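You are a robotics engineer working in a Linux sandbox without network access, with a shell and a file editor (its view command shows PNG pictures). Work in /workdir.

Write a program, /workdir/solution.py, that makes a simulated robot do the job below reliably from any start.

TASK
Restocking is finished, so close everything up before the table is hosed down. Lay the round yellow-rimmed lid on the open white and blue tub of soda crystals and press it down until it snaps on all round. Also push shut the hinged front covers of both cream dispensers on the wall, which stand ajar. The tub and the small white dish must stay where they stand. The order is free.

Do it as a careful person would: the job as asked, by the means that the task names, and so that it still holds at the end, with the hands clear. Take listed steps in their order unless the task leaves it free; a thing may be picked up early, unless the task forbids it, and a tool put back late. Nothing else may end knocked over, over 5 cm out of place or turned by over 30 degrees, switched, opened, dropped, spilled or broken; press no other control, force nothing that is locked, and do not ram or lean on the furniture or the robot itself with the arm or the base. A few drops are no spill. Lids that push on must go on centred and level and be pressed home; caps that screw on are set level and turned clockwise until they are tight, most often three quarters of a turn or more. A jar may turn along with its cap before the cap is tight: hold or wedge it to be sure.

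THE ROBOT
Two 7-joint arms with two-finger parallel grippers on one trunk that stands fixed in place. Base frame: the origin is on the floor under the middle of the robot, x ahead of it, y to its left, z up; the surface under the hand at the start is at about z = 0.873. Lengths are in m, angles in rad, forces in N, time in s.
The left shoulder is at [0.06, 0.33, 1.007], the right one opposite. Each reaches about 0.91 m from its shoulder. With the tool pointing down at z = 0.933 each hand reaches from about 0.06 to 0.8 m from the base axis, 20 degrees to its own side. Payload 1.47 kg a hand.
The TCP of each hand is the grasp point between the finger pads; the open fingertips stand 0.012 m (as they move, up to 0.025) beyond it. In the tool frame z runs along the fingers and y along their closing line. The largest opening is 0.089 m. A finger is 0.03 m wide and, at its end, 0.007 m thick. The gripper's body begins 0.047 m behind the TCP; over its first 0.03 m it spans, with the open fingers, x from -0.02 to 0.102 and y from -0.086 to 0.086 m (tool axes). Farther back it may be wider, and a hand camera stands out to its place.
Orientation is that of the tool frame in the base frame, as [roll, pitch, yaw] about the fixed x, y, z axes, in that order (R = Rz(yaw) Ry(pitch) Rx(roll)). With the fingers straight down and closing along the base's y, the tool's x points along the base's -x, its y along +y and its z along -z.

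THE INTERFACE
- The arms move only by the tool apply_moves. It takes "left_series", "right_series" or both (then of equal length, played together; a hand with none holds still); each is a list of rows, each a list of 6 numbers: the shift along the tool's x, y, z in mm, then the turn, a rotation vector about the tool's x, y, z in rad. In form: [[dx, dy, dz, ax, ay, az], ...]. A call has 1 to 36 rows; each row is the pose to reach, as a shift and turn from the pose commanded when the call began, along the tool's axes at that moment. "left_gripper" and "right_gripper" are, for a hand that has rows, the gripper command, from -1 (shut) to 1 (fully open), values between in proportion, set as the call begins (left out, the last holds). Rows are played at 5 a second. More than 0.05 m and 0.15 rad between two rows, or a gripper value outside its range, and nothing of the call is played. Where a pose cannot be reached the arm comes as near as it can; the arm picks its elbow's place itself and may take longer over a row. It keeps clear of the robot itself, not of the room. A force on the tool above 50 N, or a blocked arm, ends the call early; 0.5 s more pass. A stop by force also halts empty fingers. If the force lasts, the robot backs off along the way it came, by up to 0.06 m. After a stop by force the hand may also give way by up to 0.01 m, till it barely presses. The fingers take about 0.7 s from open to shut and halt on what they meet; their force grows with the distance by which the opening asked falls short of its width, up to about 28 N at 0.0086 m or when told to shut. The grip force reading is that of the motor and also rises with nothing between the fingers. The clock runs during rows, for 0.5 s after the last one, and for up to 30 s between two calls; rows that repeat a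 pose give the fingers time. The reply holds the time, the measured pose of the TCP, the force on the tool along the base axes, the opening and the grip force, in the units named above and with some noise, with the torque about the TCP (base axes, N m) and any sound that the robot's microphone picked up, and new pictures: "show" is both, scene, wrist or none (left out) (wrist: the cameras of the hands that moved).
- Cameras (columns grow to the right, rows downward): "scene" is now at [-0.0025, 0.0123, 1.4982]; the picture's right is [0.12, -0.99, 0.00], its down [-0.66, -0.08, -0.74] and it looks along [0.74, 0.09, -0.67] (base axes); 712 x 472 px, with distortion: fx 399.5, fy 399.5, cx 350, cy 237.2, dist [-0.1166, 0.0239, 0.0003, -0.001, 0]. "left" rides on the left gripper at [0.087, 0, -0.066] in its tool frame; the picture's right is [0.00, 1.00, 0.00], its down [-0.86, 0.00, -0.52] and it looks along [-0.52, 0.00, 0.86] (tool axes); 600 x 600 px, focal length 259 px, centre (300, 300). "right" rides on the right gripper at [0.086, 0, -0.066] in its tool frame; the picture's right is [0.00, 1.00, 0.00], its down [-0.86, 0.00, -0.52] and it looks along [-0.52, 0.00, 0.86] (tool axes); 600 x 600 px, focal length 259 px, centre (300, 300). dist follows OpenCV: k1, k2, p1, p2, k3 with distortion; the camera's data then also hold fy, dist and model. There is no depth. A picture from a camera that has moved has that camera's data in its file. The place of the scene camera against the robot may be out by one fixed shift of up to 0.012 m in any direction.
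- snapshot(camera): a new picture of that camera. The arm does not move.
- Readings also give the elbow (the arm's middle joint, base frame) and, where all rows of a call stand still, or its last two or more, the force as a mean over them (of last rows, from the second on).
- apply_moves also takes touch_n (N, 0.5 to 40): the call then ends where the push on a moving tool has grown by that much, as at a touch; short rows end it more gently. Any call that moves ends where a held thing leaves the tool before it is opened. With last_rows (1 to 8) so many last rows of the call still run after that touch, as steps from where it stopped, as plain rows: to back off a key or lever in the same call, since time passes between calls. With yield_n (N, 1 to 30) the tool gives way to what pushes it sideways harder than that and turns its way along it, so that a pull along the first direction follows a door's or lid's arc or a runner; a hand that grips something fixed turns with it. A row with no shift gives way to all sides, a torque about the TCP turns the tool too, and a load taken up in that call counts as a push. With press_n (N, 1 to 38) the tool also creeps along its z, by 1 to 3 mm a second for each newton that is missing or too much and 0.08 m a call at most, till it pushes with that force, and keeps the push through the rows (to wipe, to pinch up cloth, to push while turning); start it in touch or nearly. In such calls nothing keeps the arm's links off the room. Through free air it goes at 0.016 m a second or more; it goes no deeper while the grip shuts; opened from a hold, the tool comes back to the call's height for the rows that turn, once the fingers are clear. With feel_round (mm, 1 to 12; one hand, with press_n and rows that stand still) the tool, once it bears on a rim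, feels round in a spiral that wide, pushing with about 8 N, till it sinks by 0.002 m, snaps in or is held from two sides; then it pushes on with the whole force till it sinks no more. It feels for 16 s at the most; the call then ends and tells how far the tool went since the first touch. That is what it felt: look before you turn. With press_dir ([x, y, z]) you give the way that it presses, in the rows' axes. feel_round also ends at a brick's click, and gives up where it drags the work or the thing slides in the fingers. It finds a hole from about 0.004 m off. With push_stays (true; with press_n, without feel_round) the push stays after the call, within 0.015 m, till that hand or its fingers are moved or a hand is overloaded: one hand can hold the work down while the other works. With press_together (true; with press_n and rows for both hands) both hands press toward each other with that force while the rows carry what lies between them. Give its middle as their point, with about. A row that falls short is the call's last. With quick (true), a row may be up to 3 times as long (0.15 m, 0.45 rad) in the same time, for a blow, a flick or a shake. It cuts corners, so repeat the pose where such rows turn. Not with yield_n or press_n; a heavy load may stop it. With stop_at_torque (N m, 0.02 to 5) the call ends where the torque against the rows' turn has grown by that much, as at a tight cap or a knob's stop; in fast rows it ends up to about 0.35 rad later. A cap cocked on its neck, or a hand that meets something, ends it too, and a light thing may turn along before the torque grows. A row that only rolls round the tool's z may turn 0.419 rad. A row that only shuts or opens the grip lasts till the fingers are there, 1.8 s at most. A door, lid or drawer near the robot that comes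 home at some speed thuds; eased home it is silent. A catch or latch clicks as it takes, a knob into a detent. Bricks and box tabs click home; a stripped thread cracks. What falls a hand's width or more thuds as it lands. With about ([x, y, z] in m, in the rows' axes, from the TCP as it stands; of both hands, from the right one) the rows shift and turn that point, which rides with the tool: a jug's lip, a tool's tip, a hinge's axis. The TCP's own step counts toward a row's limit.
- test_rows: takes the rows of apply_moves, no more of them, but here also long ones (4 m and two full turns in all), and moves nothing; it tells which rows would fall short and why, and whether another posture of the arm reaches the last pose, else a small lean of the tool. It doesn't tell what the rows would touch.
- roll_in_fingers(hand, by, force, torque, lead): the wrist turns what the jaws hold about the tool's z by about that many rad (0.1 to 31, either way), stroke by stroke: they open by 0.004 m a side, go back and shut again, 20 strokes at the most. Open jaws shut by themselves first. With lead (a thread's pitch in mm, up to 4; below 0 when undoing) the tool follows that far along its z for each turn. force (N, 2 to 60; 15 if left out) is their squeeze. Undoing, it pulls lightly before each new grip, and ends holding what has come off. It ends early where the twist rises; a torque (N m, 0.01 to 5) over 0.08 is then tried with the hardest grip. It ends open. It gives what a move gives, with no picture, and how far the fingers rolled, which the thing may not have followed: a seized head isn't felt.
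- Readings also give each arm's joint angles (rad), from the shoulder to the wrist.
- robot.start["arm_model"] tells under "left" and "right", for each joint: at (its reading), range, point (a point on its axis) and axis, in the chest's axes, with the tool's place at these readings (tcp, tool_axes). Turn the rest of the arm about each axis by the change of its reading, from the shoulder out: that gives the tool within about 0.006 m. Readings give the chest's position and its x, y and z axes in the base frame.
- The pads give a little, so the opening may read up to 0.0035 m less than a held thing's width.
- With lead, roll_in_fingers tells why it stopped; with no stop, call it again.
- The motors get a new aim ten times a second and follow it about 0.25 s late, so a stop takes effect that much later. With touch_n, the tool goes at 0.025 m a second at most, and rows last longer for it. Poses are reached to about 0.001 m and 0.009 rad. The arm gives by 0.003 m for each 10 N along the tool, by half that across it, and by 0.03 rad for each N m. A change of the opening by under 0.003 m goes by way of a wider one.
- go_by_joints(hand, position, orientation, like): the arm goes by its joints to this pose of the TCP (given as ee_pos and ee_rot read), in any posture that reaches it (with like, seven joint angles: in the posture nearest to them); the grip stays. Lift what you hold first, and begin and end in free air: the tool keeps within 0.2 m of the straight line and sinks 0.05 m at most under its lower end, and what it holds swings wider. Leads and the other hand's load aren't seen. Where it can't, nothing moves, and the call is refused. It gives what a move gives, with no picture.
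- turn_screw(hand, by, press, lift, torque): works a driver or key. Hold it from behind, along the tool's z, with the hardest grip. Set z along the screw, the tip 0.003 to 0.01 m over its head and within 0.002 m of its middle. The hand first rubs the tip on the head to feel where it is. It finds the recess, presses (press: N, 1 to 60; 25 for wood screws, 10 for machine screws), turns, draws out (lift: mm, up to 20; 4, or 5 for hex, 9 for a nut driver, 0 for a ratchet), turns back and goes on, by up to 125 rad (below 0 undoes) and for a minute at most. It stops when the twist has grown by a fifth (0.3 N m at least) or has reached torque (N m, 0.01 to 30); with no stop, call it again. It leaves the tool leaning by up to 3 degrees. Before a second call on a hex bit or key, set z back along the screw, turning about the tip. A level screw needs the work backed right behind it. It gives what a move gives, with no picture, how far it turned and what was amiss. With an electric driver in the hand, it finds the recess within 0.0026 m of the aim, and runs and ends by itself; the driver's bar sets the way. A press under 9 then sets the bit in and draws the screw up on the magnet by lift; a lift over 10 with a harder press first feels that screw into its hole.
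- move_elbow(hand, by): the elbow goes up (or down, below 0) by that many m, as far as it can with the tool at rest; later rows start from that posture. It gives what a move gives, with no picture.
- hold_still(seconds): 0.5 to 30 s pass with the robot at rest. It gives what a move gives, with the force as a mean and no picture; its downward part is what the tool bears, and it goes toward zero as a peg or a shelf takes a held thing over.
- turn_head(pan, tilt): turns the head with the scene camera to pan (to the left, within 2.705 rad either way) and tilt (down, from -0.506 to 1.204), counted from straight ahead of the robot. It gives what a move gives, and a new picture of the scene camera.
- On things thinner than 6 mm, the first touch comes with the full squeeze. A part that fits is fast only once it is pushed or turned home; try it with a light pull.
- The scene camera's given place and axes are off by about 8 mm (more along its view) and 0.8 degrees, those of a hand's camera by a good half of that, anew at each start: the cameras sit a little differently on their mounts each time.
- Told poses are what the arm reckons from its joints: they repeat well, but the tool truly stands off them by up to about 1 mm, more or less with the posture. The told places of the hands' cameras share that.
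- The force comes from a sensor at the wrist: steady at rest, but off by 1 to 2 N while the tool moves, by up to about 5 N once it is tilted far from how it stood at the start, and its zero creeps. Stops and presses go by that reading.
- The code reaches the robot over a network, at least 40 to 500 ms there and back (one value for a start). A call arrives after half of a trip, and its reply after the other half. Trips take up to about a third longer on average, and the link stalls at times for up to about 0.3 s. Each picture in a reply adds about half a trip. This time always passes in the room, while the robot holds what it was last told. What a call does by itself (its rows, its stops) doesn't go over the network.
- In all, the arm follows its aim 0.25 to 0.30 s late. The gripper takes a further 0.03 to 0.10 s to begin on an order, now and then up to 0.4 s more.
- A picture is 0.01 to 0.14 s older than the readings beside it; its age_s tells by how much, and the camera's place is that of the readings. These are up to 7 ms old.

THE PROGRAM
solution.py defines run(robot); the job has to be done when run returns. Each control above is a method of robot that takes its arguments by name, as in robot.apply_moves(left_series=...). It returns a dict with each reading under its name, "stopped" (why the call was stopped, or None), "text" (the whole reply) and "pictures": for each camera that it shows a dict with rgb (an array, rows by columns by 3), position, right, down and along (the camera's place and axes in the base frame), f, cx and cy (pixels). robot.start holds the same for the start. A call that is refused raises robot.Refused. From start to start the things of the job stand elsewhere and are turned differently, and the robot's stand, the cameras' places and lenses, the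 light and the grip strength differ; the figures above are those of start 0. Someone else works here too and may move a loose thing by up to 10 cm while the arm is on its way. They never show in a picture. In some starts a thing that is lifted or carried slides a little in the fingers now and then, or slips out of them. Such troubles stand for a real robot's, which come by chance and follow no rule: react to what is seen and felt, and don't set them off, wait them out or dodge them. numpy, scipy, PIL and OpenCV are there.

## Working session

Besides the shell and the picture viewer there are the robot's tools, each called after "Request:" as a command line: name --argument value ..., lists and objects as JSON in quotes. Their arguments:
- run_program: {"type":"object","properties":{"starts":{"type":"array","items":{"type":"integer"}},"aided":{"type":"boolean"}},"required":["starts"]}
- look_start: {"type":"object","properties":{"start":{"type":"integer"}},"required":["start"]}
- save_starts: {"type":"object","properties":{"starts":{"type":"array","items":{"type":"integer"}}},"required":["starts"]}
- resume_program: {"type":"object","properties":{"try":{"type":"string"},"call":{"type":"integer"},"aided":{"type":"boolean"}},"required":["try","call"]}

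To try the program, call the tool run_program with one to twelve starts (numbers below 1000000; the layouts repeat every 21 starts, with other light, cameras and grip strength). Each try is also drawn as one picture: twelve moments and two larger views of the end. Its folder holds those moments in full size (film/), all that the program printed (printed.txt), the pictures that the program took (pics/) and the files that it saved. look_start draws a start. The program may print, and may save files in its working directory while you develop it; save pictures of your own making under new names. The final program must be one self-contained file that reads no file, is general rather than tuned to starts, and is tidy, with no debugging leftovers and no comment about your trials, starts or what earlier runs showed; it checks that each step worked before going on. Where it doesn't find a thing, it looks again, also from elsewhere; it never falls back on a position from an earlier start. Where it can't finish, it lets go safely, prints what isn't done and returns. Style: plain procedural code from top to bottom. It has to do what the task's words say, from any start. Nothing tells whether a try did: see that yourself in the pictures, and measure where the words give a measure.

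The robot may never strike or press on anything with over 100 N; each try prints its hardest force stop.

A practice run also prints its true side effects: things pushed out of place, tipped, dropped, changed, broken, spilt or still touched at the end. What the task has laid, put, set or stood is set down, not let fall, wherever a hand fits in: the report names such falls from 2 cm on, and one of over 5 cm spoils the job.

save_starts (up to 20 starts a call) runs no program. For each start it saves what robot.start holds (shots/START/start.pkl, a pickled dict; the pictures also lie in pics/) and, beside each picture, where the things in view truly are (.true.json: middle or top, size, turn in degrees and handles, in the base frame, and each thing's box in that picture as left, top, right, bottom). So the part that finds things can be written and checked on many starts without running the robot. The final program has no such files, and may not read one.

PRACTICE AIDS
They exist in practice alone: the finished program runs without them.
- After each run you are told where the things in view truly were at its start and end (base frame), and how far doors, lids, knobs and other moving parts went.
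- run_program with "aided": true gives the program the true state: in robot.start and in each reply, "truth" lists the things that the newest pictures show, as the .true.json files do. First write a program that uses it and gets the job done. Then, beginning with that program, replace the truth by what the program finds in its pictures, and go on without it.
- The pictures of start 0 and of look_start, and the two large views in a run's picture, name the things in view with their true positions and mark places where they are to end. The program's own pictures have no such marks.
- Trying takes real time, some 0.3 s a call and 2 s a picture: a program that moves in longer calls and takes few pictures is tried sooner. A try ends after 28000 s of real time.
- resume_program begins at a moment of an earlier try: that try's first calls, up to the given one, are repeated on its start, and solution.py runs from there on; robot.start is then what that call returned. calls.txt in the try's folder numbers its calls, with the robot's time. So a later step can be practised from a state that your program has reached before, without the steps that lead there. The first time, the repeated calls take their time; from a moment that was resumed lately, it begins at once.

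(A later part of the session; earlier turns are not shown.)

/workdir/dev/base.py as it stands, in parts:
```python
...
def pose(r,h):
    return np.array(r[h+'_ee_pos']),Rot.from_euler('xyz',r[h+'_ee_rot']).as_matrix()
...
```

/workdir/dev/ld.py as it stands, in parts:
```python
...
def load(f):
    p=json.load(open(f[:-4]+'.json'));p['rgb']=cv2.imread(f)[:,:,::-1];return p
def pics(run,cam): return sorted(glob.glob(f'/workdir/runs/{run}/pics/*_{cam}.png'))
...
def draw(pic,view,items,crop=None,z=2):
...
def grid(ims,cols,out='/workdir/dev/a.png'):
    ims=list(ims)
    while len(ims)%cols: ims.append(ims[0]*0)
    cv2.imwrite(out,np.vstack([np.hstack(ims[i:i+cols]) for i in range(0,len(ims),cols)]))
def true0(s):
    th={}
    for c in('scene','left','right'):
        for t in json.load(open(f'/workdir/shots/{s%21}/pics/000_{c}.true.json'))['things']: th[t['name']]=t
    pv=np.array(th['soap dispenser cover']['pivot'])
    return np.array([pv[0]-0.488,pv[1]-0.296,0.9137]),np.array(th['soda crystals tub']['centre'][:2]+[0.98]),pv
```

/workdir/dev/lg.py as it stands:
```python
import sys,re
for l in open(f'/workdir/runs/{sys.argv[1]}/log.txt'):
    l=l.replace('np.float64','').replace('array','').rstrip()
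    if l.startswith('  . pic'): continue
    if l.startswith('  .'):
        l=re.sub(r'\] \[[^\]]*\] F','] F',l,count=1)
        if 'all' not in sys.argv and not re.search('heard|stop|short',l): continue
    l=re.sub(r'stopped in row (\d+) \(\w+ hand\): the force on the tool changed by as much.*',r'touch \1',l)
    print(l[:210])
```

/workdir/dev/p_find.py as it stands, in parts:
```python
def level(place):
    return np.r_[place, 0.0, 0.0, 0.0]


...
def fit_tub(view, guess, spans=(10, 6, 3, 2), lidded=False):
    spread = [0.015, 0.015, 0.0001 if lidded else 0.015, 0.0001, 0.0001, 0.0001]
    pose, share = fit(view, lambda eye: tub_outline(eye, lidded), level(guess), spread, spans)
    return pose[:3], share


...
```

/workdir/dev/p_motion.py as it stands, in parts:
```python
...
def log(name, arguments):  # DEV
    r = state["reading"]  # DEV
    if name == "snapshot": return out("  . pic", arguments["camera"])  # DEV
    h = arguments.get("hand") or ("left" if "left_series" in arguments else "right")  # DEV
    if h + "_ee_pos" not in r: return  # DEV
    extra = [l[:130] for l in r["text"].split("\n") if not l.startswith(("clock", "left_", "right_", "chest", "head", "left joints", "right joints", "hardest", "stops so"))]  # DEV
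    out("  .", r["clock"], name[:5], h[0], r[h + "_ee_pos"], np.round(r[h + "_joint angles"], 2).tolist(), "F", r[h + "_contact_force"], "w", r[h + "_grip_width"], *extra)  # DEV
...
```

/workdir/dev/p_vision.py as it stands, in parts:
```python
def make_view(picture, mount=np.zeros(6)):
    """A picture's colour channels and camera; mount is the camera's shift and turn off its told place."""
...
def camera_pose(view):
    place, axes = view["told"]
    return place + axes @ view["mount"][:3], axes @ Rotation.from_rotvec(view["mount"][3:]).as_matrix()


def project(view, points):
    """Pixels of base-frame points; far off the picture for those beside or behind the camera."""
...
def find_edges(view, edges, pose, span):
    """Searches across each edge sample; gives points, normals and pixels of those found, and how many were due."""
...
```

View /tmp/m1.png

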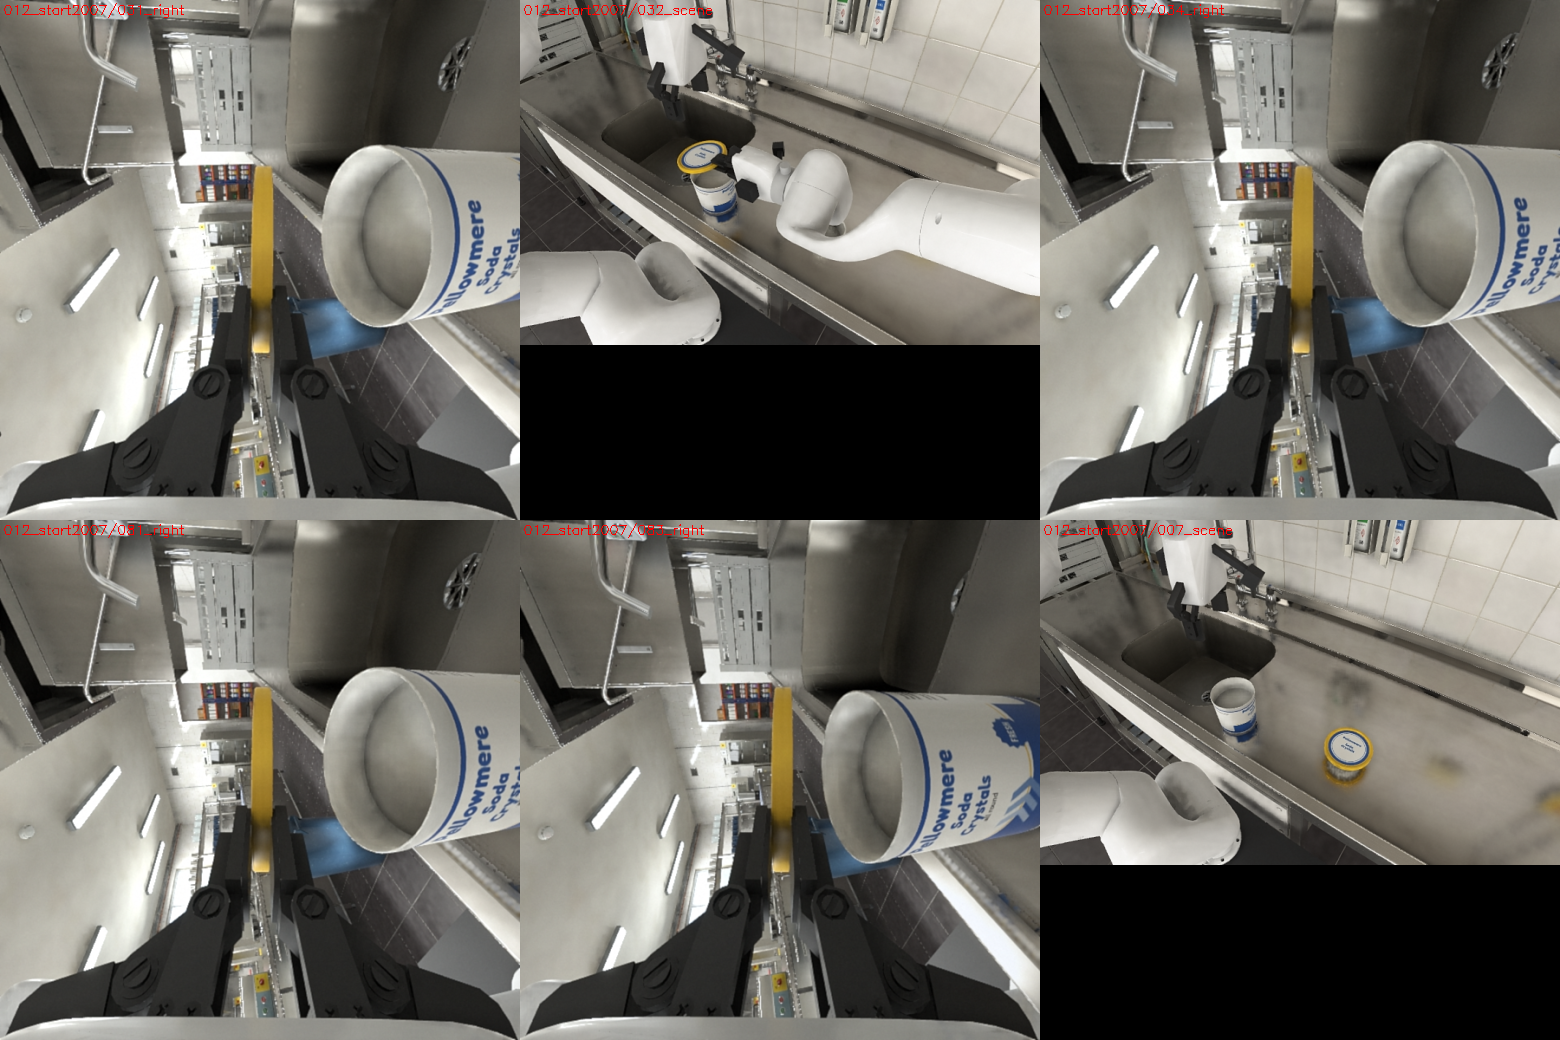

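```bash
cd /workdir && python dev/lg.py 012_start2006 | cut -c1-220 | head -40; python dev/lg.py 012_start2011 | cut -c1-220 | head -30; for s in 2002 2003 2004 2005 2006 2007 2008 2009 2010 2011 2012 2013; do grep -E "^(tub|HELD)" runs/012_start$s/log.txt | grep ^tub | head -3 | cut -c1-50 | tr '\n' ' '; echo; done
```

```text
pairs [((0.003128107608114845), {'green': ([ 0.8261, -0.0943,  1.2961]), 'blue': ([ 0.8261, -0.2036,  1.3004])})]
lid [ 0.3751 -0.3617  0.9249 -0.0017 -0.0019 -0.    ] 0.98 3
tub [ 0.5355 -0.2312  0.9912] 0.74 5
PLAN ((0.9086046354534851), ('right', 90, 90, 90))
lid [ 0.3683 -0.3427  0.9123  0.0137  0.0187 -0.    ] 1.0 3
lid [ 0.3728 -0.3461  0.9122  0.0003 -0.0203 -0.    ] 1.0 1
lid [ 0.3743 -0.3457  0.9156  0.0046 -0.0114 -0.    ] 0.97 1
lid [ 0.3711 -0.3489  0.9114 -0.      0.002  -0.    ] 1.0 1
CAL right [ 0.3693 -0.3475  0.9131] [ 1.7426  2.7378  0.3064 -4.0066 -2.7531 -2.1636] res [ 0.1547 -1.1977 -0.5008 -0.2638 -0.2355 -0.4187 -1.4638 -0.9888 -1.9154  1.5729  2.422   2.835 ]
lid [ 0.3719 -0.3493  0.915  -0.0043 -0.0121 -0.    ] 0.96 1
lid [ 0.3703 -0.35    0.9151 -0.0016 -0.0028 -0.    ] 0.83 1
tub [ 0.5307 -0.2225  0.9827] 0.7 1
HELD [ 0.5339 -0.2235  1.0364] 9.7 [-0.0007 -0.0011  0.0721] [-0.0017 -1.     -0.009 ] [0.8, 0.8, 0.59]
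tub [ 0.5307 -0.2222  0.9825] 0.63 1
HELD [ 0.5303 -0.2168  1.0276] 9.7 [-0.0003 -0.001   0.0724] [-0.0001 -1.     -0.0086] [0.8, 0.8, 0.59]
lid [ 0.531  -0.2208  0.9846 -0.0551 -0.0093 -0.    ] 0.95 1
INSPECT [-0.5184  2.2644  2.1138] 3.2 [ 0.5315 -0.2231  0.9825] 0.88
lid [ 0.5289 -0.2198  0.9825 -0.0527 -0.0151  0.    ] 0.93 1
  . 80.1 apply r [0.5312, -0.2208, 1.0123] F [-0.2, -0.2, 1.3] w 0.0 touch 11
PRESS 7 [1.012] False
lid [ 0.5306 -0.2208  0.9846 -0.0532 -0.0111 -0.    ] 0.93 1
INSPECT [-0.7045  2.0506  2.0617] 3.1 [ 0.5313 -0.2229  0.9825] 0.91
lid [ 0.5311 -0.2226  0.9821  0.0023 -0.008  -0.    ] 0.98 1
INSPECT [-0.4756  0.4436 -0.4608] 0.5 [ 0.5316 -0.2231  0.9825] 0.88
lid [ 0.5294 -0.2216  0.9796  0.0033 -0.0117 -0.    ] 0.92 1
  . 117.0 apply r [0.5311, -0.2222, 1.0095] F [-0.3, 0.0, 1.1] w 0.0 touch 10
  . 119.6 apply r [0.532, -0.2217, 1.0078] F [-7.8, -1.3, 25.3] w 0.0 heard: snap
  . 125.5 apply r [0.5671, -0.2229, 1.0086] F [-0.3, 0.0, 0.7] w 0.0 touch 11
  . 134.5 apply r [0.5312, -0.1867, 1.0083] F [0.1, 0.3, 0.7] w 0.0 touch 13
  . 143.4 apply r [0.4955, -0.2227, 1.0083] F [-0.4, 0.2, 0.6] w 0.0 touch 12
  . 152.5 apply r [0.5313, -0.2587, 1.0084] F [-0.4, 0.0, 0.7] w 0.0 touch 13
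PRESS 26 [1.0078 1.0083 1.0082 1.0079 1.008 ] True
lid [ 0.5344 -0.2217  0.9809  0.002  -0.007  -0.    ] 0.95 1
INSPECT [-0.6057  0.6824 -1.6339] 0.4 [ 0.535  -0.2224  0.9825] 0.89
band green [([ 0.8792, -0.0942,  1.2719])]
band green [([ 0.8753, -0.0979,  1.2719])]
cover [ 0.8624 -0.0582  1.2492] 49.4 0.72 [(42, 0.49), (40, 0.62), (49, 0.72), (44, 0.64)]
  . 181.6 apply r [0.8318, -0.1321, 1.2512] F [-4.3, -1.7, -2.1] w 0.0 heard: thud touch 3
PUSH True [ -7.2222 -68.5263   1.1723]
band green [([ 0.878 , -0.0999,  1.2715])]
pairs [((0.0030629710979859785), {'green': ([ 0.8474, -0.0787,  1.2958]), 'blue': ([ 0.8474, -0.1882,  1.295 ])})]
lid [ 0.3852 -0.3418  0.9154  0.0143 -0.006   0.    ] 0.97 4
tub [ 0.4172 -0.1476  0.98  ] 0.65 5
PLAN ((0.7300930894721919), ('right', 90, 90, 90))
lid [ 0.3681 -0.3524  0.9154 -0.0077 -0.0135  0.    ] 0.97 6
lid [ 0.3668 -0.3464  0.9158  0.0013 -0.012   0.    ] 0.99 1
lid [ 0.3664 -0.3472  0.9158 -0.0029 -0.0006  0.    ] 0.94 1
lid [ 0.367  -0.3454  0.9129  0.0015  0.0014  0.    ] 0.97 1
CAL right [ 0.3707 -0.3486  0.9138] [ 2.2356 -4.2055 -0.3353 -0.2019  1.3347  0.8123] res [-0.0691  0.0509  0.2696  0.1763  0.3331 -0.1843  0.2805  0.31    0.0411 -0.3878 -0.694  -0.1264]
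lid [ 0.3704 -0.3493  0.9138 -0.0092 -0.0026 -0.    ] 0.93 1
lid [ 0.371  -0.3496  0.9142 -0.0105  0.0004 -0.    ] 0.85 1
tub [ 0.3986 -0.1548  0.9832] 0.6 6
HELD [ 0.4161 -0.1408  1.023 ] 10.8 [-0.0005  0.0008  0.0725] [ 0.0103 -0.9998  0.0162] [0.82, 0.8, 0.79]
tub [ 0.399  -0.1549  0.9836] 0.59 6
HELD [ 0.3989 -0.1488  1.0286] 9.9 [-0.0004  0.0004  0.0726] [ 0.0129 -0.9999  0.0101] [0.77, 0.68, 0.76]
lid [ 0.3986 -0.1555  0.981  -0.0069 -0.0019  0.    ] 0.98 1
INSPECT [-0.1607  2.5126 -2.6361] 0.4 [ 0.3987 -0.158   0.9836] 0.76
lid [ 0.3984 -0.156   0.9806 -0.0038 -0.0073 -0.    ] 0.96 1
  . 84.7 apply r [0.399, -0.1551, 1.0109] F [-0.2, -0.2, 0.6] w 0.0 touch 9
  . 87.4 apply r [0.3998, -0.1548, 1.0092] F [-8.1, -4.1, 25.9] w 0.0 heard: snap
  . 93.0 apply r [0.4344, -0.1548, 1.0096] F [-0.2, 0.2, 0.3] w 0.0 touch 9
  . 101.3 apply r [0.3991, -0.1191, 1.0094] F [-0.2, 0.0, 0.6] w 0.0 touch 9
  . 109.7 apply r [0.3624, -0.1554, 1.0096] F [-0.6, -0.3, 0.4] w 0.0 touch 9
  . 118.2 apply r [0.3986, -0.1912, 1.0096] F [-0.3, 0.1, 0.3] w 0.0 touch 9
PRESS 26 [1.0092 1.0092 1.0093 1.0088 1.0091] True
lid [ 0.4016 -0.1541  0.9798 -0.0052 -0.0005  0.    ] 0.97 1
INSPECT [-0.0596  2.4352 -3.7999] 0.3 [ 0.4016 -0.1565  0.9836] 0.74
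band green [([ 0.8691, -0.0955,  1.2762])]
band green [([ 0.8666, -0.0923,  1.2763])]
cover [ 0.8623 -0.0552  1.2521] 48.9 0.82 [(49, 0.82), (43, 0.66), (49, 0.8), (37, 0.74)]
tub [0.6091 0.2441 0.9626] 0.68 5 tub [0.6124 0.2536 0.9803] 0.89 6 tub [0.6124 0.2536 0.9802] 0.89 1 
tub [0.6316 0.2507 0.9781] 0.78 5 tub [0.6166 0.2529 0.9797] 0.83 6 tub [0.6167 0.2531 0.9796] 0.8 1 
tub [0.4793 0.0666 0.9842] 0.85 5 tub [0.4717 0.0565 0.9802] 0.78 6 tub [0.4718 0.0565 0.9801] 0.78 1 
tub [ 0.5205 -0.1098  0.9741] 0.69 5 tub [ 0.5053 -0.105   0.9808] 0.61 6 tub [ 0.5045 -0.1043  0.9802] 0.58 6 
tub [ 0.5355 -0.2312  0.9912] 0.74 5 tub [ 0.5307 -0.2225  0.9827] 0.7 1 tub [ 0.5307 -0.2222  0.9825] 0.63 1 
tub [0.298  0.4533 0.997 ] 0.82 5 tub [0.2999 0.4577 0.993 ] 0.17 6 tub [0.2975 0.4528 0.9979] 0.7 5 
tub [ 0.4054 -0.1842  0.9616] 0.69 5 tub [ 0.3988 -0.17    0.9808] 0.86 6 tub [ 0.3987 -0.17    0.9808] 0.8 1 
tub [ 0.5297 -0.1893  0.9925] 0.74 5 tub [ 0.5243 -0.1973  0.9786] 0.86 6 tub [ 0.5242 -0.1973  0.9786] 0.85 1 
tub [0.6213 0.3363 0.9678] 0.8 5 tub [0.605  0.3512 0.9803] 0.7 6 tub [0.6042 0.3524 0.98  ] 0.59 6 
tub [ 0.4172 -0.1476  0.98  ] 0.65 5 tub [ 0.3986 -0.1548  0.9832] 0.6 6 tub [ 0.399  -0.1549  0.9836] 0.59 6 
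tub [0.5118 0.4376 0.9933] 0.85 5 tub [0.5262 0.4498 0.9811] 0.85 6 tub [0.5262 0.4501 0.9808] 0.84 1 
tub [ 0.5414 -0.0569  0.9727] 0.8 5 tub [ 0.5419 -0.0443  0.98  ] 0.76 6 tub [ 0.5418 -0.0438  0.9796] 0.82 1 
```

```bash
cd /workdir && cat > dev/t10.py <<'EOF'
exec(open('dev/ld.py').read())
# gather lay-stage pictures with mounts and truth
def cases():
    C=[]
    for run in sorted(glob.glob('runs/01[0-9]_start*')):
        name=os.path.basename(run); s=int(name.split('start')[1])
        if not os.path.exists(run+'/log.txt'): continue
        mounts={};k={'left':0,'right':0,'scene':0};cam=None;cur=None
        P={c:pics(name,c)[1:] for c in('left','right')}
        for l in open(run+'/log.txt'):
            if l.startswith('  . pic'):
                cam=l.split()[-1]
                if cam!='scene': cur=P[cam][k[cam]];k[cam]+=1
            if l.startswith('CAL'):
                a=re.findall(r'\[([^\]]*)\]',l); mounts[l.split()[1]]=np.array(a[1].split(),float)/1000
            if l.startswith('HELD'):
                C.append((cur,mounts[cam].copy(),true0(s)[1]))
    return C
C=cases()
if __name__=='__main__':
    ims=[]
    for f,m,t in C:
        p=load(f);v=make_view(p,m);pl,sh=fit_tub(v,t)
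        print(f[-36:],((pl-t)*1000).round(1),round(sh,2))
        if any(x in f for x in('2011/pics/03','2005/pics/03','2010/pics/03','2006/pics/03')): ims.append(draw(p,v,[(tub_outline,level(pl))],crop=520,z=3))
    grid(ims[:8],4)
EOF
python dev/t10.py
```

```text
runs/010_start100/pics/033_right.png [ 0.7 -1.   0.8] 0.62
runs/010_start100/pics/035_right.png [ 0.6 -0.5  0.6] 0.55
runs/010_start100/pics/038_right.png [ 0.8 -0.8  1. ] 0.62
runs/010_start100/pics/040_right.png [ 0.9 -0.8  0.9] 0.58
runs/011_start105/pics/030_right.png [ 0.1 -0.7  0.6] 0.75
runs/011_start105/pics/032_right.png [ 0.2 -0.8  0.9] 0.67
runs/011_start107/pics/030_right.png [ 0.9 -0.1 -0.2] 0.72
runs/011_start107/pics/032_right.png [ 1.  -0.3 -0.1] 0.75
runs/011_start108/pics/033_right.png [-0.3 -0.  -0.5] 0.77
runs/011_start108/pics/035_right.png [-0.2  0.1 -0.2] 0.82
runs/011_start109/pics/030_right.png [ 0.3  0.6 -0.3] 0.83
runs/011_start109/pics/032_right.png [ 0.1  0.6 -0.5] 0.79
runs/011_start110/pics/033_right.png [-0.4  0.7 -0.1] 0.62
runs/011_start110/pics/035_right.png [-0.1  1.1 -0.2] 0.71
runs/011_start111/pics/031_right.png [ 0.2 -0.8  0.9] 0.78
runs/011_start111/pics/033_right.png [ 0.1 -0.7  0.5] 0.8
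uns/012_start2002/pics/032_right.png [-0.6  0.6  0.3] 0.89
uns/012_start2002/pics/034_right.png [-0.6  0.6  0.2] 0.89
uns/012_start2003/pics/031_right.png [ 0.6 -0.1 -0.3] 0.83
uns/012_start2003/pics/033_right.png [ 0.7  0.1 -0.4] 0.8
uns/012_start2004/pics/033_right.png [-0.3 -0.5  0.2] 0.77
uns/012_start2004/pics/035_right.png [-0.2 -0.5  0.1] 0.78
uns/012_start2005/pics/032_right.png [ 2.3 -1.   0.8] 0.61
uns/012_start2005/pics/035_right.png [ 1.6 -0.4  0.3] 0.56
uns/012_start2006/pics/033_right.png [ 0.7 -0.5  2.7] 0.7
uns/012_start2006/pics/035_right.png [ 0.7 -0.2  2.5] 0.63
uns/012_start2007/pics/031_right.png [-0.5  0.   0.8] 0.69
uns/012_start2007/pics/034_right.png [-0.8  0.3  0.9] 0.72
uns/012_start2007/pics/037_right.png [-0.8  0.2  0.7] 0.71
uns/012_start2007/pics/040_right.png [-0.8  0.2  0.7] 0.71
uns/012_start2007/pics/043_right.png [-0.9  0.3  0.6] 0.66
uns/012_start2007/pics/046_right.png [-0.8  0.1  0.8] 0.69
uns/012_start2007/pics/075_right.png [-0.6  0.1  0.8] 0.66
uns/012_start2007/pics/078_right.png [-0.8  0.4  0.8] 0.67
uns/012_start2007/pics/081_right.png [-0.6  0.1  0.8] 0.69
uns/012_start2007/pics/083_right.png [-0.9 -0.   1.1] 0.74
uns/012_start2008/pics/033_right.png [-0.2 -0.   0.8] 0.84
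uns/012_start2008/pics/036_right.png [-0.3 -0.   0.8] 0.8
uns/012_start2009/pics/033_right.png [-0.7  0.7 -1.4] 0.85
uns/012_start2009/pics/035_right.png [-0.8  0.7 -1.4] 0.85
uns/012_start2010/pics/032_right.png [ 1.  -0.8  0.3] 0.7
uns/012_start2010/pics/034_right.png [ 0.2  0.4 -0. ] 0.59
uns/012_start2011/pics/033_right.png [0.6 0.3 3.1] 0.59
uns/012_start2011/pics/035_right.png [1.  0.1 3.5] 0.59
uns/012_start2012/pics/031_right.png [-0.8  0.8  1.1] 0.85
uns/012_start2012/pics/033_right.png [-0.8  1.1  0.8] 0.84
uns/012_start2013/pics/034_right.png [-0.1  0.7 -0. ] 0.76
uns/012_start2013/pics/036_right.png [-0.2  1.2 -0.4] 0.82
```

View /workdir/dev/a.png

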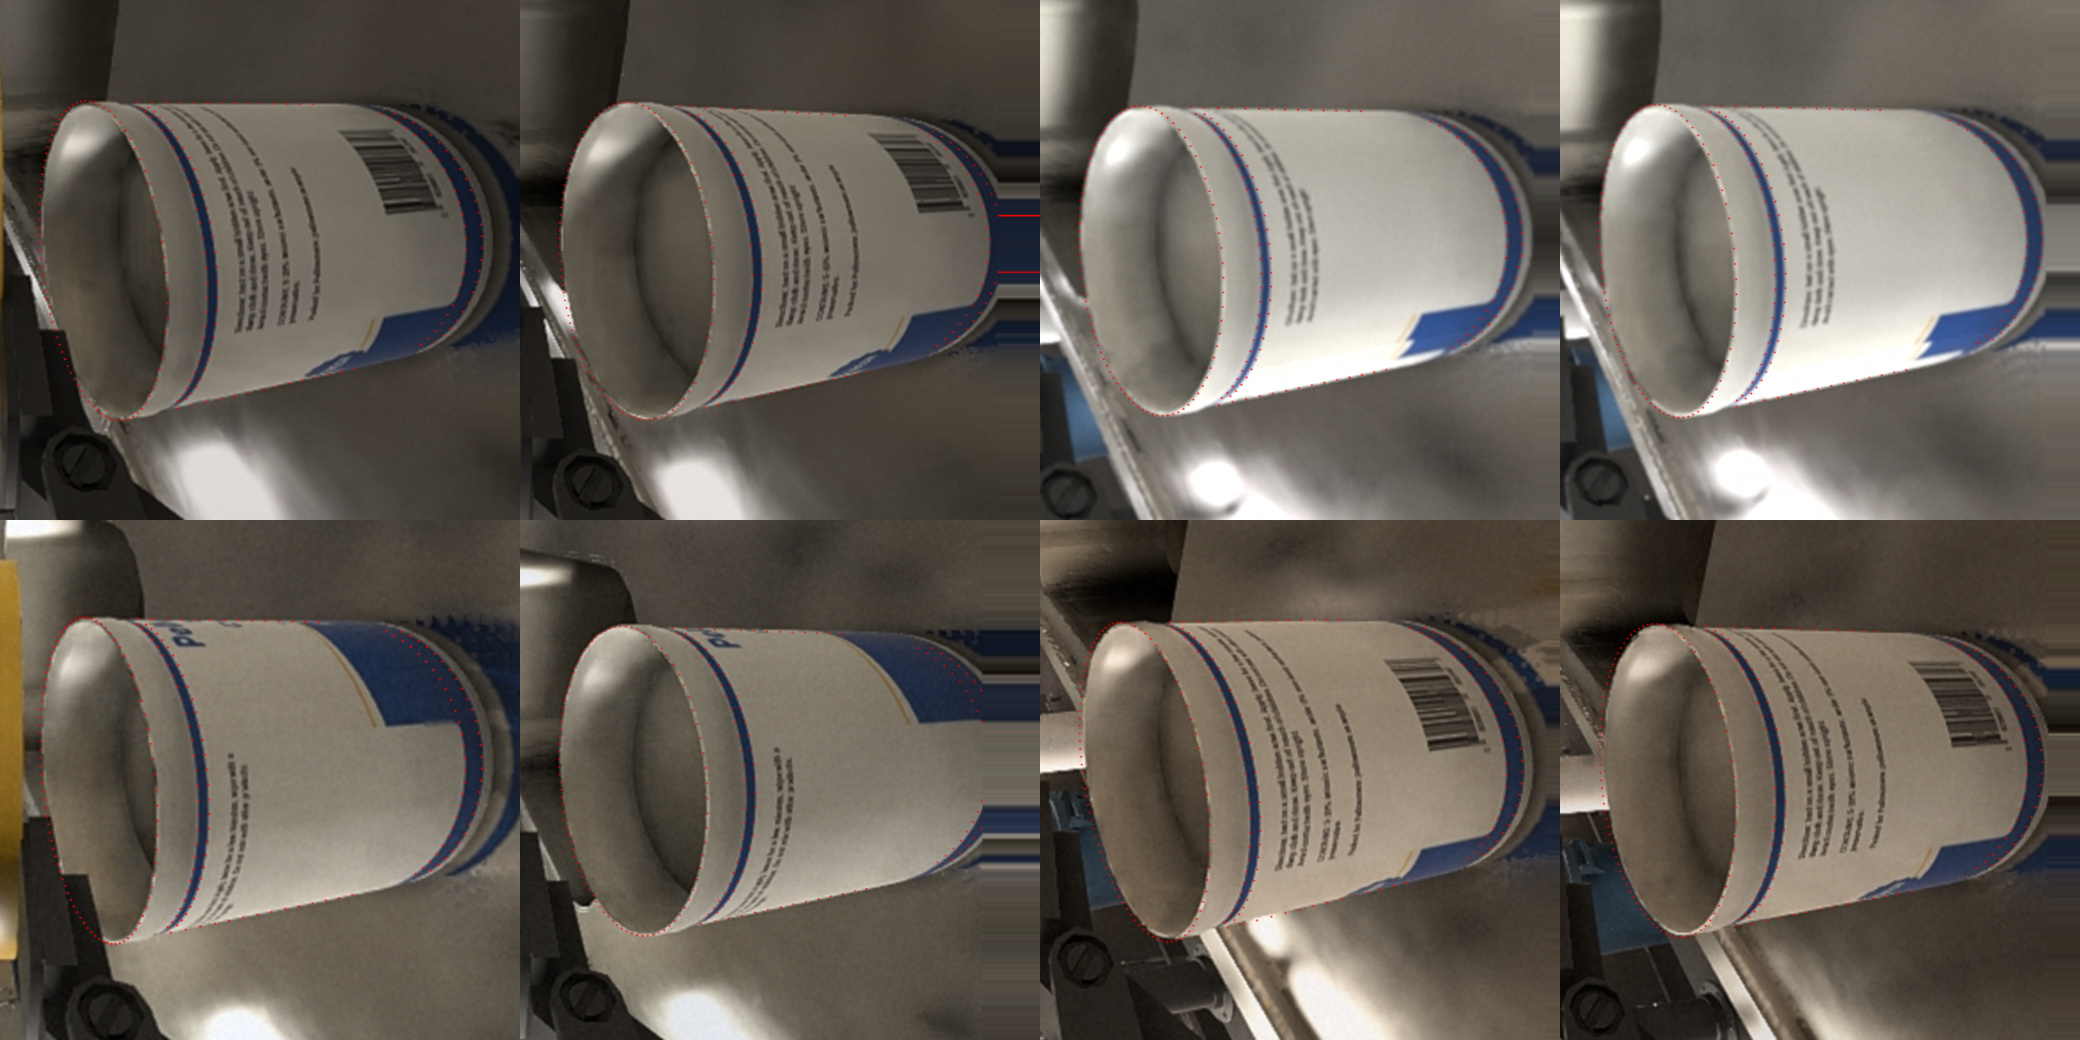

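```bash
cd /workdir && cat > dev/t11.py <<'EOF'
exec(open('dev/ld.py').read())
def events(name):
    E=[];k={'left':0,'right':0};P={c:pics(name,c)[1:] for c in k};cur=None;mounts={}
    for l in open(f'runs/{name}/log.txt'):
        if l.startswith('  . pic'):
            cam=l.split()[-1];cur=None
            if cam!='scene': cur=dict(f=P[cam][k[cam]],cam=cam,lines=[],mount=mounts.get(cam));k[cam]+=1;E.append(cur)
        elif l.startswith('  .'): cur=None
        else:
            if l.startswith('CAL'): a=re.findall(r'\[([^\]]*)\]',l); mounts[l.split()[1]]=np.array(a[1].split(),float)/1000
            if cur: cur['lines'].append(l)
    return E
def vec(l,i=0): return np.array(re.findall(r'\[([^\]]*)\]',l)[i].split(),float)
if __name__=='__main__':
  for name in sys.argv[1:]:
    s=int(name.split('start')[1]);lid0,tub0,_=true0(s);obs=[]
    for e in events(name):
        if e['cam']!='right' or not e['lines']: continue
        if any(l.startswith('INSPECT') for l in e['lines']): break
        p=load(e['f']);v=make_view(p,e['mount'] if e['mount'] is not None else np.zeros(6));l=e['lines'][0]
        if l.startswith('lid [') and vec(l)[2]<0.94: pose=vec(l);ol=lid_outline;tr=level(lid0)
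        elif l.startswith('tub ['): pose=level(vec(l));ol=tub_outline;tr=level(tub0)
        else: continue
        eye=Rotation.from_rotvec(pose[3:]).inv().apply(camera_pose(v)[0]-pose[:3])
        pts,n,px,due=find_edges(v,ol(eye),pose,3);obs.append((v,pts,n,px,tr,ol is lid_outline,v['focal'].copy(),v['centre'].copy()))
    print(name,'f',p['f'],p.get('dist'),p['cx'],p['cy'],'mount',e['mount']*1000 if e['mount'] is not None else None)
    for free in(0,1,3):
        def res(x,split=False):
            R=[]
            for v,pts,n,px,tr,isl,f,c in obs:
                v['mount']=x[:6];v['focal']=f*(1+x[12]*(free>0));v['centre']=c+x[13:15]*100*(free>1)
                R.append(np.sum(n*(project(v,pts+tr[:3]+(x[6:9] if isl else x[9:12]))-px),axis=1))
            return R if split else np.r_[np.concatenate(R),x[6:12]/0.002,x[12:]]
        x=least_squares(res,np.zeros(15),loss='cauchy',f_scale=0.5,x_scale=0.003).x
        print('  ',(x*1000).round(1),[round(float(np.median(np.abs(r))),2) for r in res(x,True)])
EOF
python dev/t11.py 012_start2011 012_start2006 012_start2009 012_start2002 012_start2005 012_start2007
```

```text
012_start2011 f 258.6 None 300.0 300.0 mount [ 2.2356 -4.2055 -0.3353 -0.2019  1.3347  0.8123]
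   [ 4.4 -4.4 -0.4 -2.4 -8.1 -3.2  0.3  1.   0.1 -0.1  1.6  1.1  0.   0.   0. ] [0.08, 0.21, 0.2, 1.13, 0.17, 0.49, 0.42, 0.39]
   [ 4.4 -4.4 -0.8 -2.2 -7.9 -3.3  0.3  1.   0.1 -0.1  1.6  1.1  1.8  0.   0. ] [0.08, 0.2, 0.2, 1.11, 0.17, 0.45, 0.43, 0.39]
   [ 4.1 -4.4 -1.7 -6.3 -9.9 -3.3  0.4  1.   0.  -0.   1.4  1.1  4.8 -9.1 12.6] [0.1, 0.23, 0.21, 1.06, 0.18, 0.43, 0.39, 0.39]
012_start2006 f 258.6 None 300.0 300.0 mount [ 1.7426  2.7378  0.3064 -4.0066 -2.7531 -2.1636]
   [  3.5   3.3   1.2  -4.8 -11.9   5.2  -0.7   2.7   0.3  -1.6   0.8   1.8   0.    0.    0. ] [0.23, 0.56, 1.0, 4.53, 0.34, 0.51, 0.26, 0.25]
   [ 2.8  4.7 -5.5  0.9 -8.7  4.7 -0.7  2.5  0.7 -0.7 -1.4  2.3 34.2  0.   0. ] [0.22, 0.33, 0.87, 4.69, 0.4, 0.25, 0.36, 0.39]
   [  1.9   4.5  -5.4  11.4 -15.2   3.1  -0.6   2.7   0.5  -1.2   0.5   1.9  40.  -31.1 -27.8] [0.26, 0.35, 0.92, 4.81, 0.25, 0.28, 0.33, 0.34]
012_start2009 f 258.6 None 300.0 300.0 mount [ 2.7896  5.0148 -2.518   0.3083  1.2883  0.7493]
   [ 1.9  5.1 -2.7  1.1  6.3 -0.8 -0.2 -0.3 -0.6 -0.3  0.2 -1.1  0.   0.   0. ] [0.12, 0.25, 0.23, 0.25, 0.16, 0.66, 0.26, 0.26]
   [ 1.8  5.2 -2.9  1.4  6.5 -0.8 -0.2 -0.3 -0.6 -0.3  0.1 -1.   0.9  0.   0. ] [0.12, 0.25, 0.23, 0.24, 0.17, 0.66, 0.25, 0.26]
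   [ 1.3  5.7 -4.2 -2.8  4.9 -0.  -0.1 -0.2 -0.7 -0.3 -0.3 -0.9  5.3 -9.9 18. ] [0.15, 0.25, 0.23, 0.25, 0.17, 0.43, 0.23, 0.27]
012_start2002 f 258.6 None 300.0 300.0 mount [ 3.6604 -3.4466  1.5573  0.3599  0.5177  0.0394]
   [-0.5 -2.5 -4.8  1.8 -2.   2.  -0.5  0.2  0.1 -0.9  0.5  0.2  0.   0.   0. ] [0.14, 0.26, 0.18, 0.16, 0.32, 0.3, 0.29]
   [-0.6 -2.5 -4.9  2.  -1.9  2.  -0.5  0.2  0.1 -0.9  0.5  0.2  0.7  0.   0. ] [0.14, 0.26, 0.18, 0.16, 0.31, 0.3, 0.29]
   [-0.7 -2.4 -5.3  0.8 -2.9  1.9 -0.5  0.2  0.  -0.9  0.5  0.2  2.1 -4.8  3.8] [0.15, 0.26, 0.19, 0.16, 0.27, 0.3, 0.26]
012_start2005 f 258.6 None 300.0 300.0 mount [-0.403   3.5354  7.5049 -0.7756 -0.85    0.0122]
   [ 0.5  5.9  8.   8.9 -9.8  7.7 -0.   0.1 -0.3 -0.  -0.   0.5  0.   0.   0. ] [0.11, 0.26, 0.22, 0.34, 0.18, 0.29, 0.35, 0.32]
   [  0.7   5.7   8.9   7.6 -10.6   7.7  -0.1   0.1  -0.2  -0.1   0.2   0.4  -5.5   0.    0. ] [0.11, 0.25, 0.24, 0.31, 0.15, 0.31, 0.34, 0.32]
   [  0.5   5.9   7.6   2.5 -10.8   7.8  -0.    0.1  -0.3   0.   -0.4   0.4  -0.9  -3.5  17.7] [0.13, 0.24, 0.25, 0.3, 0.17, 0.25, 0.32, 0.27]
012_start2007 f 258.6 None 300.0 300.0 mount [ 6.6953  2.6592 -2.3973 -0.29    1.5249  1.074 ]
   [-0.5  4.2 11.3  1.6 -4.4 -5.1 -0.3  0.2  0.4 -1.   0.1  0.4  0.   0.   0. ] [0.12, 0.19, 0.13, 0.18, 0.24, 19.31, 54.85, 22.85, 107.47, 96.3, 21.12, 2.51, 1.28, 54.8, 98.89, 0.4, 0.44]
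   [-0.6  4.3 10.3  2.4 -3.4 -5.2 -0.2  0.1  0.4 -0.8 -0.2  0.5  6.2  0.   0. ] [0.12, 0.18, 0.12, 0.16, 0.21, 19.4, 54.87, 22.91, 107.48, 96.35, 21.18, 2.5, 1.22, 54.9, 98.81, 0.37, 0.42]
   [-0.5  4.4 10.2  0.9 -0.4 -4.5 -0.3  0.1  0.4 -0.7 -0.6  0.6  6.7  9.9  5.3] [0.13, 0.19, 0.12, 0.16, 0.18, 19.46, 54.81, 22.78, 107.46, 96.27, 21.22, 2.49, 1.21, 54.75, 98.82, 0.35, 0.4]
```

```bash
cd /workdir && python dev/lg.py 012_start2006 all | cut -c1-250 | sed -n 1,36p; python dev/lg.py 012_start2011 all | cut -c1-250 | sed -n 10,30p; ls runs/012_start2006/pics | grep right.json | head; cat runs/012_start2006/pics/01[0-9]_right.json | head -c 2500
```

```text
  . 5.3 apply l [0.2693, 0.4203, 1.2209] F [0.1, 0.0, 0.0] w 0.0888
  . 10.7 apply r [0.2703, -0.4199, 1.2201] F [0.0, 0.0, 0.1] w 0.0888
  . 12.1 turn_ r [0.2702, -0.4198, 1.2202] F [-0.2, 0.1, 0.0] w 0.0888
pairs [((0.003128107608114845), {'green': ([ 0.8261, -0.0943,  1.2961]), 'blue': ([ 0.8261, -0.2036,  1.3004])})]
  . 13.6 turn_ r [0.2702, -0.4198, 1.2202] F [0.0, -0.1, 0.2] w 0.0888
lid [ 0.3751 -0.3617  0.9249 -0.0017 -0.0019 -0.    ] 0.98 3
  . 15.0 turn_ r [0.2702, -0.4198, 1.2202] F [0.0, 0.0, 0.1] w 0.0888
tub [ 0.5355 -0.2312  0.9912] 0.74 5
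PLAN ((0.9086046354534851), ('right', 90, 90, 90))
  . 18.1 apply r [0.3754, -0.4026, 1.1145] F [-0.2, 0.2, -0.1] w 0.0888
lid [ 0.3683 -0.3427  0.9123  0.0137  0.0187 -0.    ] 1.0 3
  . 23.0 apply r [0.3282, -0.3424, 1.0322] F [0.0, 0.0, 0.1] w 0.0888
lid [ 0.3728 -0.3461  0.9122  0.0003 -0.0203 -0.    ] 1.0 1
  . 26.1 apply r [0.2897, -0.4156, 0.9952] F [0.9, -0.9, -0.2] w 0.0888
lid [ 0.3743 -0.3457  0.9156  0.0046 -0.0114 -0.    ] 0.97 1
  . 30.1 go_by r [0.2468, -0.3454, 1.0048] F [-0.7, -0.4, -1.0] w 0.0888
lid [ 0.3711 -0.3489  0.9114 -0.      0.002  -0.    ] 1.0 1
CAL right [ 0.3693 -0.3475  0.9131] [ 1.7426  2.7378  0.3064 -4.0066 -2.7531 -2.1636] res [ 0.1547 -1.1977 -0.5008 -0.2638 -0.2355 -0.4187 -1.4638 -0.9888 -1.9154  1.5729  2.422   2.835 ]
  . 35.4 go_by r [0.3691, -0.4572, 1.0406] F [0.7, -1.6, -0.3] w 0.0888
  . 37.4 apply r [0.3691, -0.4567, 1.041] F [0.6, -1.7, -0.3] w 0.0215
  . 38.5 apply r [0.3692, -0.4568, 1.041] F [0.6, -1.7, -0.2] w 0.0215
lid [ 0.3719 -0.3493  0.915  -0.0043 -0.0121 -0.    ] 0.96 1
  . 41.2 apply r [0.3712, -0.4482, 0.9226] F [0.3, -1.6, -0.3] w 0.0215
lid [ 0.3703 -0.35    0.9151 -0.0016 -0.0028 -0.    ] 0.83 1
  . 44.0 apply r [0.371, -0.4193, 0.9226] F [0.5, -1.6, -0.2] w 0.0215
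  . 46.0 apply r [0.371, -0.4195, 0.9231] F [0.6, -1.6, 1.8] w 0.0133
  . 48.1 apply r [0.3703, -0.4197, 0.9529] F [-0.1, -1.8, -0.7] w 0.0096
  . 50.6 apply r [0.37, -0.4187, 1.0327] F [-0.3, -1.9, -0.6] w 0.0096
  . 55.1 apply r [0.5349, -0.2947, 1.0481] F [-0.4, -1.8, -0.6] w 0.0096
tub [ 0.5307 -0.2225  0.9827] 0.7 1
HELD [ 0.5339 -0.2235  1.0364] 9.7 [-0.0007 -0.0011  0.0721] [-0.0017 -1.     -0.009 ] [0.8, 0.8, 0.59]
  . 56.6 apply r [0.5309, -0.2882, 1.0395] F [0.0, -1.7, -0.5] w 0.0096
tub [ 0.5307 -0.2222  0.9825] 0.63 1
HELD [ 0.5303 -0.2168  1.0276] 9.7 [-0.0003 -0.001   0.0724] [-0.0001 -1.     -0.0086] [0.8, 0.8, 0.59]
  . 59.9 apply r [0.5315, -0.2875, 1.0043] F [-0.1, -1.8, -0.4] w 0.0096
  . 61.6 apply r [0.5307, -0.2932, 1.005] F [-0.1, 0.2, -0.1] w 0.0096
  . 18.3 apply r [0.3857, -0.3822, 1.1053] F [-0.1, -0.3, -0.1] w 0.0888
lid [ 0.3681 -0.3524  0.9154 -0.0077 -0.0135  0.    ] 0.97 6
  . 23.4 apply r [0.3282, -0.3521, 1.0359] F [-0.2, -0.1, -0.3] w 0.0888
lid [ 0.3668 -0.3464  0.9158  0.0013 -0.012   0.    ] 0.99 1
  . 26.4 apply r [0.2831, -0.4155, 0.998] F [-0.9, -0.2, -0.6] w 0.0888
lid [ 0.3664 -0.3472  0.9158 -0.0029 -0.0006  0.    ] 0.94 1
  . 30.7 go_by r [0.2392, -0.347, 1.0055] F [-1.3, 0.1, -0.9] w 0.0888
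lid [ 0.367  -0.3454  0.9129  0.0015  0.0014  0.    ] 0.97 1
CAL right [ 0.3707 -0.3486  0.9138] [ 2.2356 -4.2055 -0.3353 -0.2019  1.3347  0.8123] res [-0.0691  0.0509  0.2696  0.1763  0.3331 -0.1843  0.2805  0.31    0.0411 -0.3878 -0.694  -0.1264]
  . 36.0 go_by r [0.3705, -0.458, 1.0416] F [-0.2, -0.1, -0.5] w 0.0888
  . 38.3 apply r [0.3706, -0.458, 1.0417] F [-0.4, 0.1, -0.4] w 0.0216
  . 39.4 apply r [0.3706, -0.458, 1.0417] F [-0.5, 0.1, -0.3] w 0.0216
lid [ 0.3704 -0.3493  0.9138 -0.0092 -0.0026 -0.    ] 0.93 1
  . 42.2 apply r [0.3711, -0.4483, 0.922] F [-0.3, 0.0, -0.1] w 0.0216
lid [ 0.371  -0.3496  0.9142 -0.0105  0.0004 -0.    ] 0.85 1
  . 45.0 apply r [0.3705, -0.4189, 0.9218] F [-0.3, -0.1, 0.1] w 0.0216
  . 46.9 apply r [0.3703, -0.419, 0.9229] F [-0.4, 0.0, 2.7] w 0.0135
  . 49.0 apply r [0.3717, -0.4193, 0.9514] F [-0.7, 0.2, -0.1] w 0.0093
  . 51.8 apply r [0.3713, -0.4178, 1.0331] F [-0.9, 0.1, -0.3] w 0.0093
  . 56.3 apply r [0.4166, -0.2121, 1.0362] F [-0.8, 0.1, -0.1] w 0.0093
tub [ 0.3986 -0.1548  0.9832] 0.6 6
000_right.json
009_right.json
012_right.json
014_right.json
017_right.json
022_right.json
025_right.json
033_right.json
035_right.json
044_right.json
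{"position": [0.4143, -0.3425, 1.0986], "right": [-0.0011, -1.0, -0.0036], "down": [-0.8559, -0.0008, 0.5172], "along": [-0.5172, 0.0037, -0.8559], "f": 258.6, "cx": 300.0, "cy": 300.0, "age_s": 0.101}{"position": [0.3463, -0.4781, 1.0629], "right": [-0.0276, -0.7457, -0.6656], "down": [-0.9839, -0.0974, 0.1499], "along": [-0.1766, 0.6591, -0.731], "f": 258.6, "cx": 300.0, "cy": 300.0, "age_s": 0.093}{"position": [0.2702, -0.3454, 1.1108], "right": [-0.0006, -1.0, -0.0029], "down": [-0.9878, 0.001, -0.1555], "along": [0.1555, 0.0027, -0.9878], "f": 258.6, "cx": 300.0, "cy": 300.0, "age_s": 0.107}
```

```bash
cd /workdir && grep -E "go_by|apply" runs/012_start2006/log.txt | sed -n 3,10p | cut -c1-200; echo; grep -E "go_by|apply" runs/012_start2011/log.txt | sed -n 3,10p | cut -c1-200; echo; sed -n 8,22p runs/012_start2006/calls.txt | cut -c1-260; for s in runs/01[012]_*; do awk '/^CAL/{print FILENAME, prev; exit} /go_by|apply/{prev=prev" "$3}' $s/log.txt | tr '\n' ' ';  grep ^CAL $s/log.txt | head -1 | sed 's/.*res//' | python -c "
import sys,numpy as np
print(np.abs(np.array(sys.stdin.read().strip().strip('[]').split(),float)).max())"; done
```

```text
  . 18.1 apply r [0.3754, -0.4026, 1.1145] [0.46, -0.59, -0.46, 2.08, -0.26, 1.6, -1.51] F [-0.2, 0.2, -0.1] w 0.0888
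  . 23.0 apply r [0.3282, -0.3424, 1.0322] [0.04, -0.74, -0.07, 2.47, -0.04, 1.41, 0.0] F [0.0, 0.0, 0.1] w 0.0888
  . 26.1 apply r [0.2897, -0.4156, 0.9952] [-0.06, -1.0, -0.79, 2.7, 0.15, 1.29, -0.43] F [0.9, -0.9, -0.2] w 0.0888
  . 30.1 go_by r [0.2468, -0.3454, 1.0048] [1.1, -1.31, -0.09, 2.88, 2.42, -1.27, -1.96] F [-0.7, -0.4, -1.0] w 0.0888
  . 35.4 go_by r [0.3691, -0.4572, 1.0406] [-0.73, 0.13, -0.18, 1.96, 0.7, 2.05, -0.94] F [0.7, -1.6, -0.3] w 0.0888
  . 37.4 apply r [0.3691, -0.4567, 1.041] [-0.73, 0.13, -0.18, 1.96, 0.71, 2.05, -0.94] F [0.6, -1.7, -0.3] w 0.0215
  . 38.5 apply r [0.3692, -0.4568, 1.041] [-0.73, 0.13, -0.18, 1.96, 0.71, 2.05, -0.94] F [0.6, -1.7, -0.2] w 0.0215
  . 41.2 apply r [0.3712, -0.4482, 0.9226] [-0.7, 0.29, -0.17, 2.1, 0.7, 1.81, -1.13] F [0.3, -1.6, -0.3] w 0.0215

  . 18.3 apply r [0.3857, -0.3822, 1.1053] [0.46, -0.56, -0.43, 2.1, -0.23, 1.56, -1.48] F [-0.1, -0.3, -0.1] w 0.0888
  . 23.4 apply r [0.3282, -0.3521, 1.0359] [0.03, -0.74, -0.08, 2.46, -0.06, 1.42, -0.02] F [-0.2, -0.1, -0.3] w 0.0888
  . 26.4 apply r [0.2831, -0.4155, 0.998] [-0.08, -1.02, -0.78, 2.71, 0.15, 1.32, -0.41] F [-0.9, -0.2, -0.6] w 0.0888
  . 30.7 go_by r [0.2392, -0.347, 1.0055] [1.11, -1.34, -0.07, 2.88, 2.44, -1.3, -1.97] F [-1.3, 0.1, -0.9] w 0.0888
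  . 36.0 go_by r [0.3705, -0.458, 1.0416] [-0.74, 0.13, -0.18, 1.95, 0.71, 2.05, -0.93] F [-0.2, -0.1, -0.5] w 0.0888
  . 38.3 apply r [0.3706, -0.458, 1.0417] [-0.74, 0.13, -0.18, 1.95, 0.71, 2.05, -0.93] F [-0.4, 0.1, -0.4] w 0.0216
  . 39.4 apply r [0.3706, -0.458, 1.0417] [-0.74, 0.13, -0.18, 1.95, 0.71, 2.05, -0.93] F [-0.5, 0.1, -0.3] w 0.0216
  . 42.2 apply r [0.3711, -0.4483, 0.922] [-0.71, 0.29, -0.16, 2.1, 0.69, 1.8, -1.13] F [-0.3, 0.0, -0.1] w 0.0216

8 23.0 s apply_moves
9 23.2 s snapshot
10 26.1 s apply_moves
11 26.2 s snapshot
12 30.1 s go_by_joints
13 30.3 s snapshot
14 35.4 s go_by_joints
15 37.4 s apply_moves
16 38.5 s apply_moves
17 38.6 s snapshot
18 41.2 s apply_moves
19 41.4 s snapshot
20 44.0 s apply_moves
21 46.0 s apply_moves
22 48.1 s apply_moves
runs/010_start100/log.txt  apply apply apply apply apply go_by 0.3864
runs/011_start105/log.txt  apply go_by go_by apply go_by 0.4197
runs/011_start107/log.txt  apply go_by go_by apply go_by 0.4181
runs/011_start108/log.txt  apply go_by go_by apply go_by 0.3283
runs/011_start109/log.txt  apply go_by go_by apply go_by 0.3011
runs/011_start110/log.txt  apply apply apply apply apply go_by 0.3208
runs/011_start111/log.txt  apply apply apply apply go_by 0.2359
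runs/012_start2002/log.txt  apply apply apply apply go_by 0.1072
runs/012_start2003/log.txt  apply go_by go_by apply go_by 0.1672
runs/012_start2004/log.txt  apply apply apply apply apply go_by 0.3495
runs/012_start2005/log.txt  apply apply apply apply apply go_by 0.3842
runs/012_start2006/log.txt  apply apply apply apply apply go_by 2.835
runs/012_start2007/log.txt  apply apply apply apply go_by 0.2683
runs/012_start2008/log.txt  apply apply apply apply apply go_by 0.4578
runs/012_start2009/log.txt  apply apply apply apply apply go_by 0.3554
runs/012_start2010/log.txt  apply apply apply apply go_by 0.2297
runs/012_start2011/log.txt  apply apply apply apply apply go_by 0.694
runs/012_start2012/log.txt  go_by apply apply apply go_by 0.2524
runs/012_start2013/log.txt  apply apply apply apply apply go_by 0.3007
```

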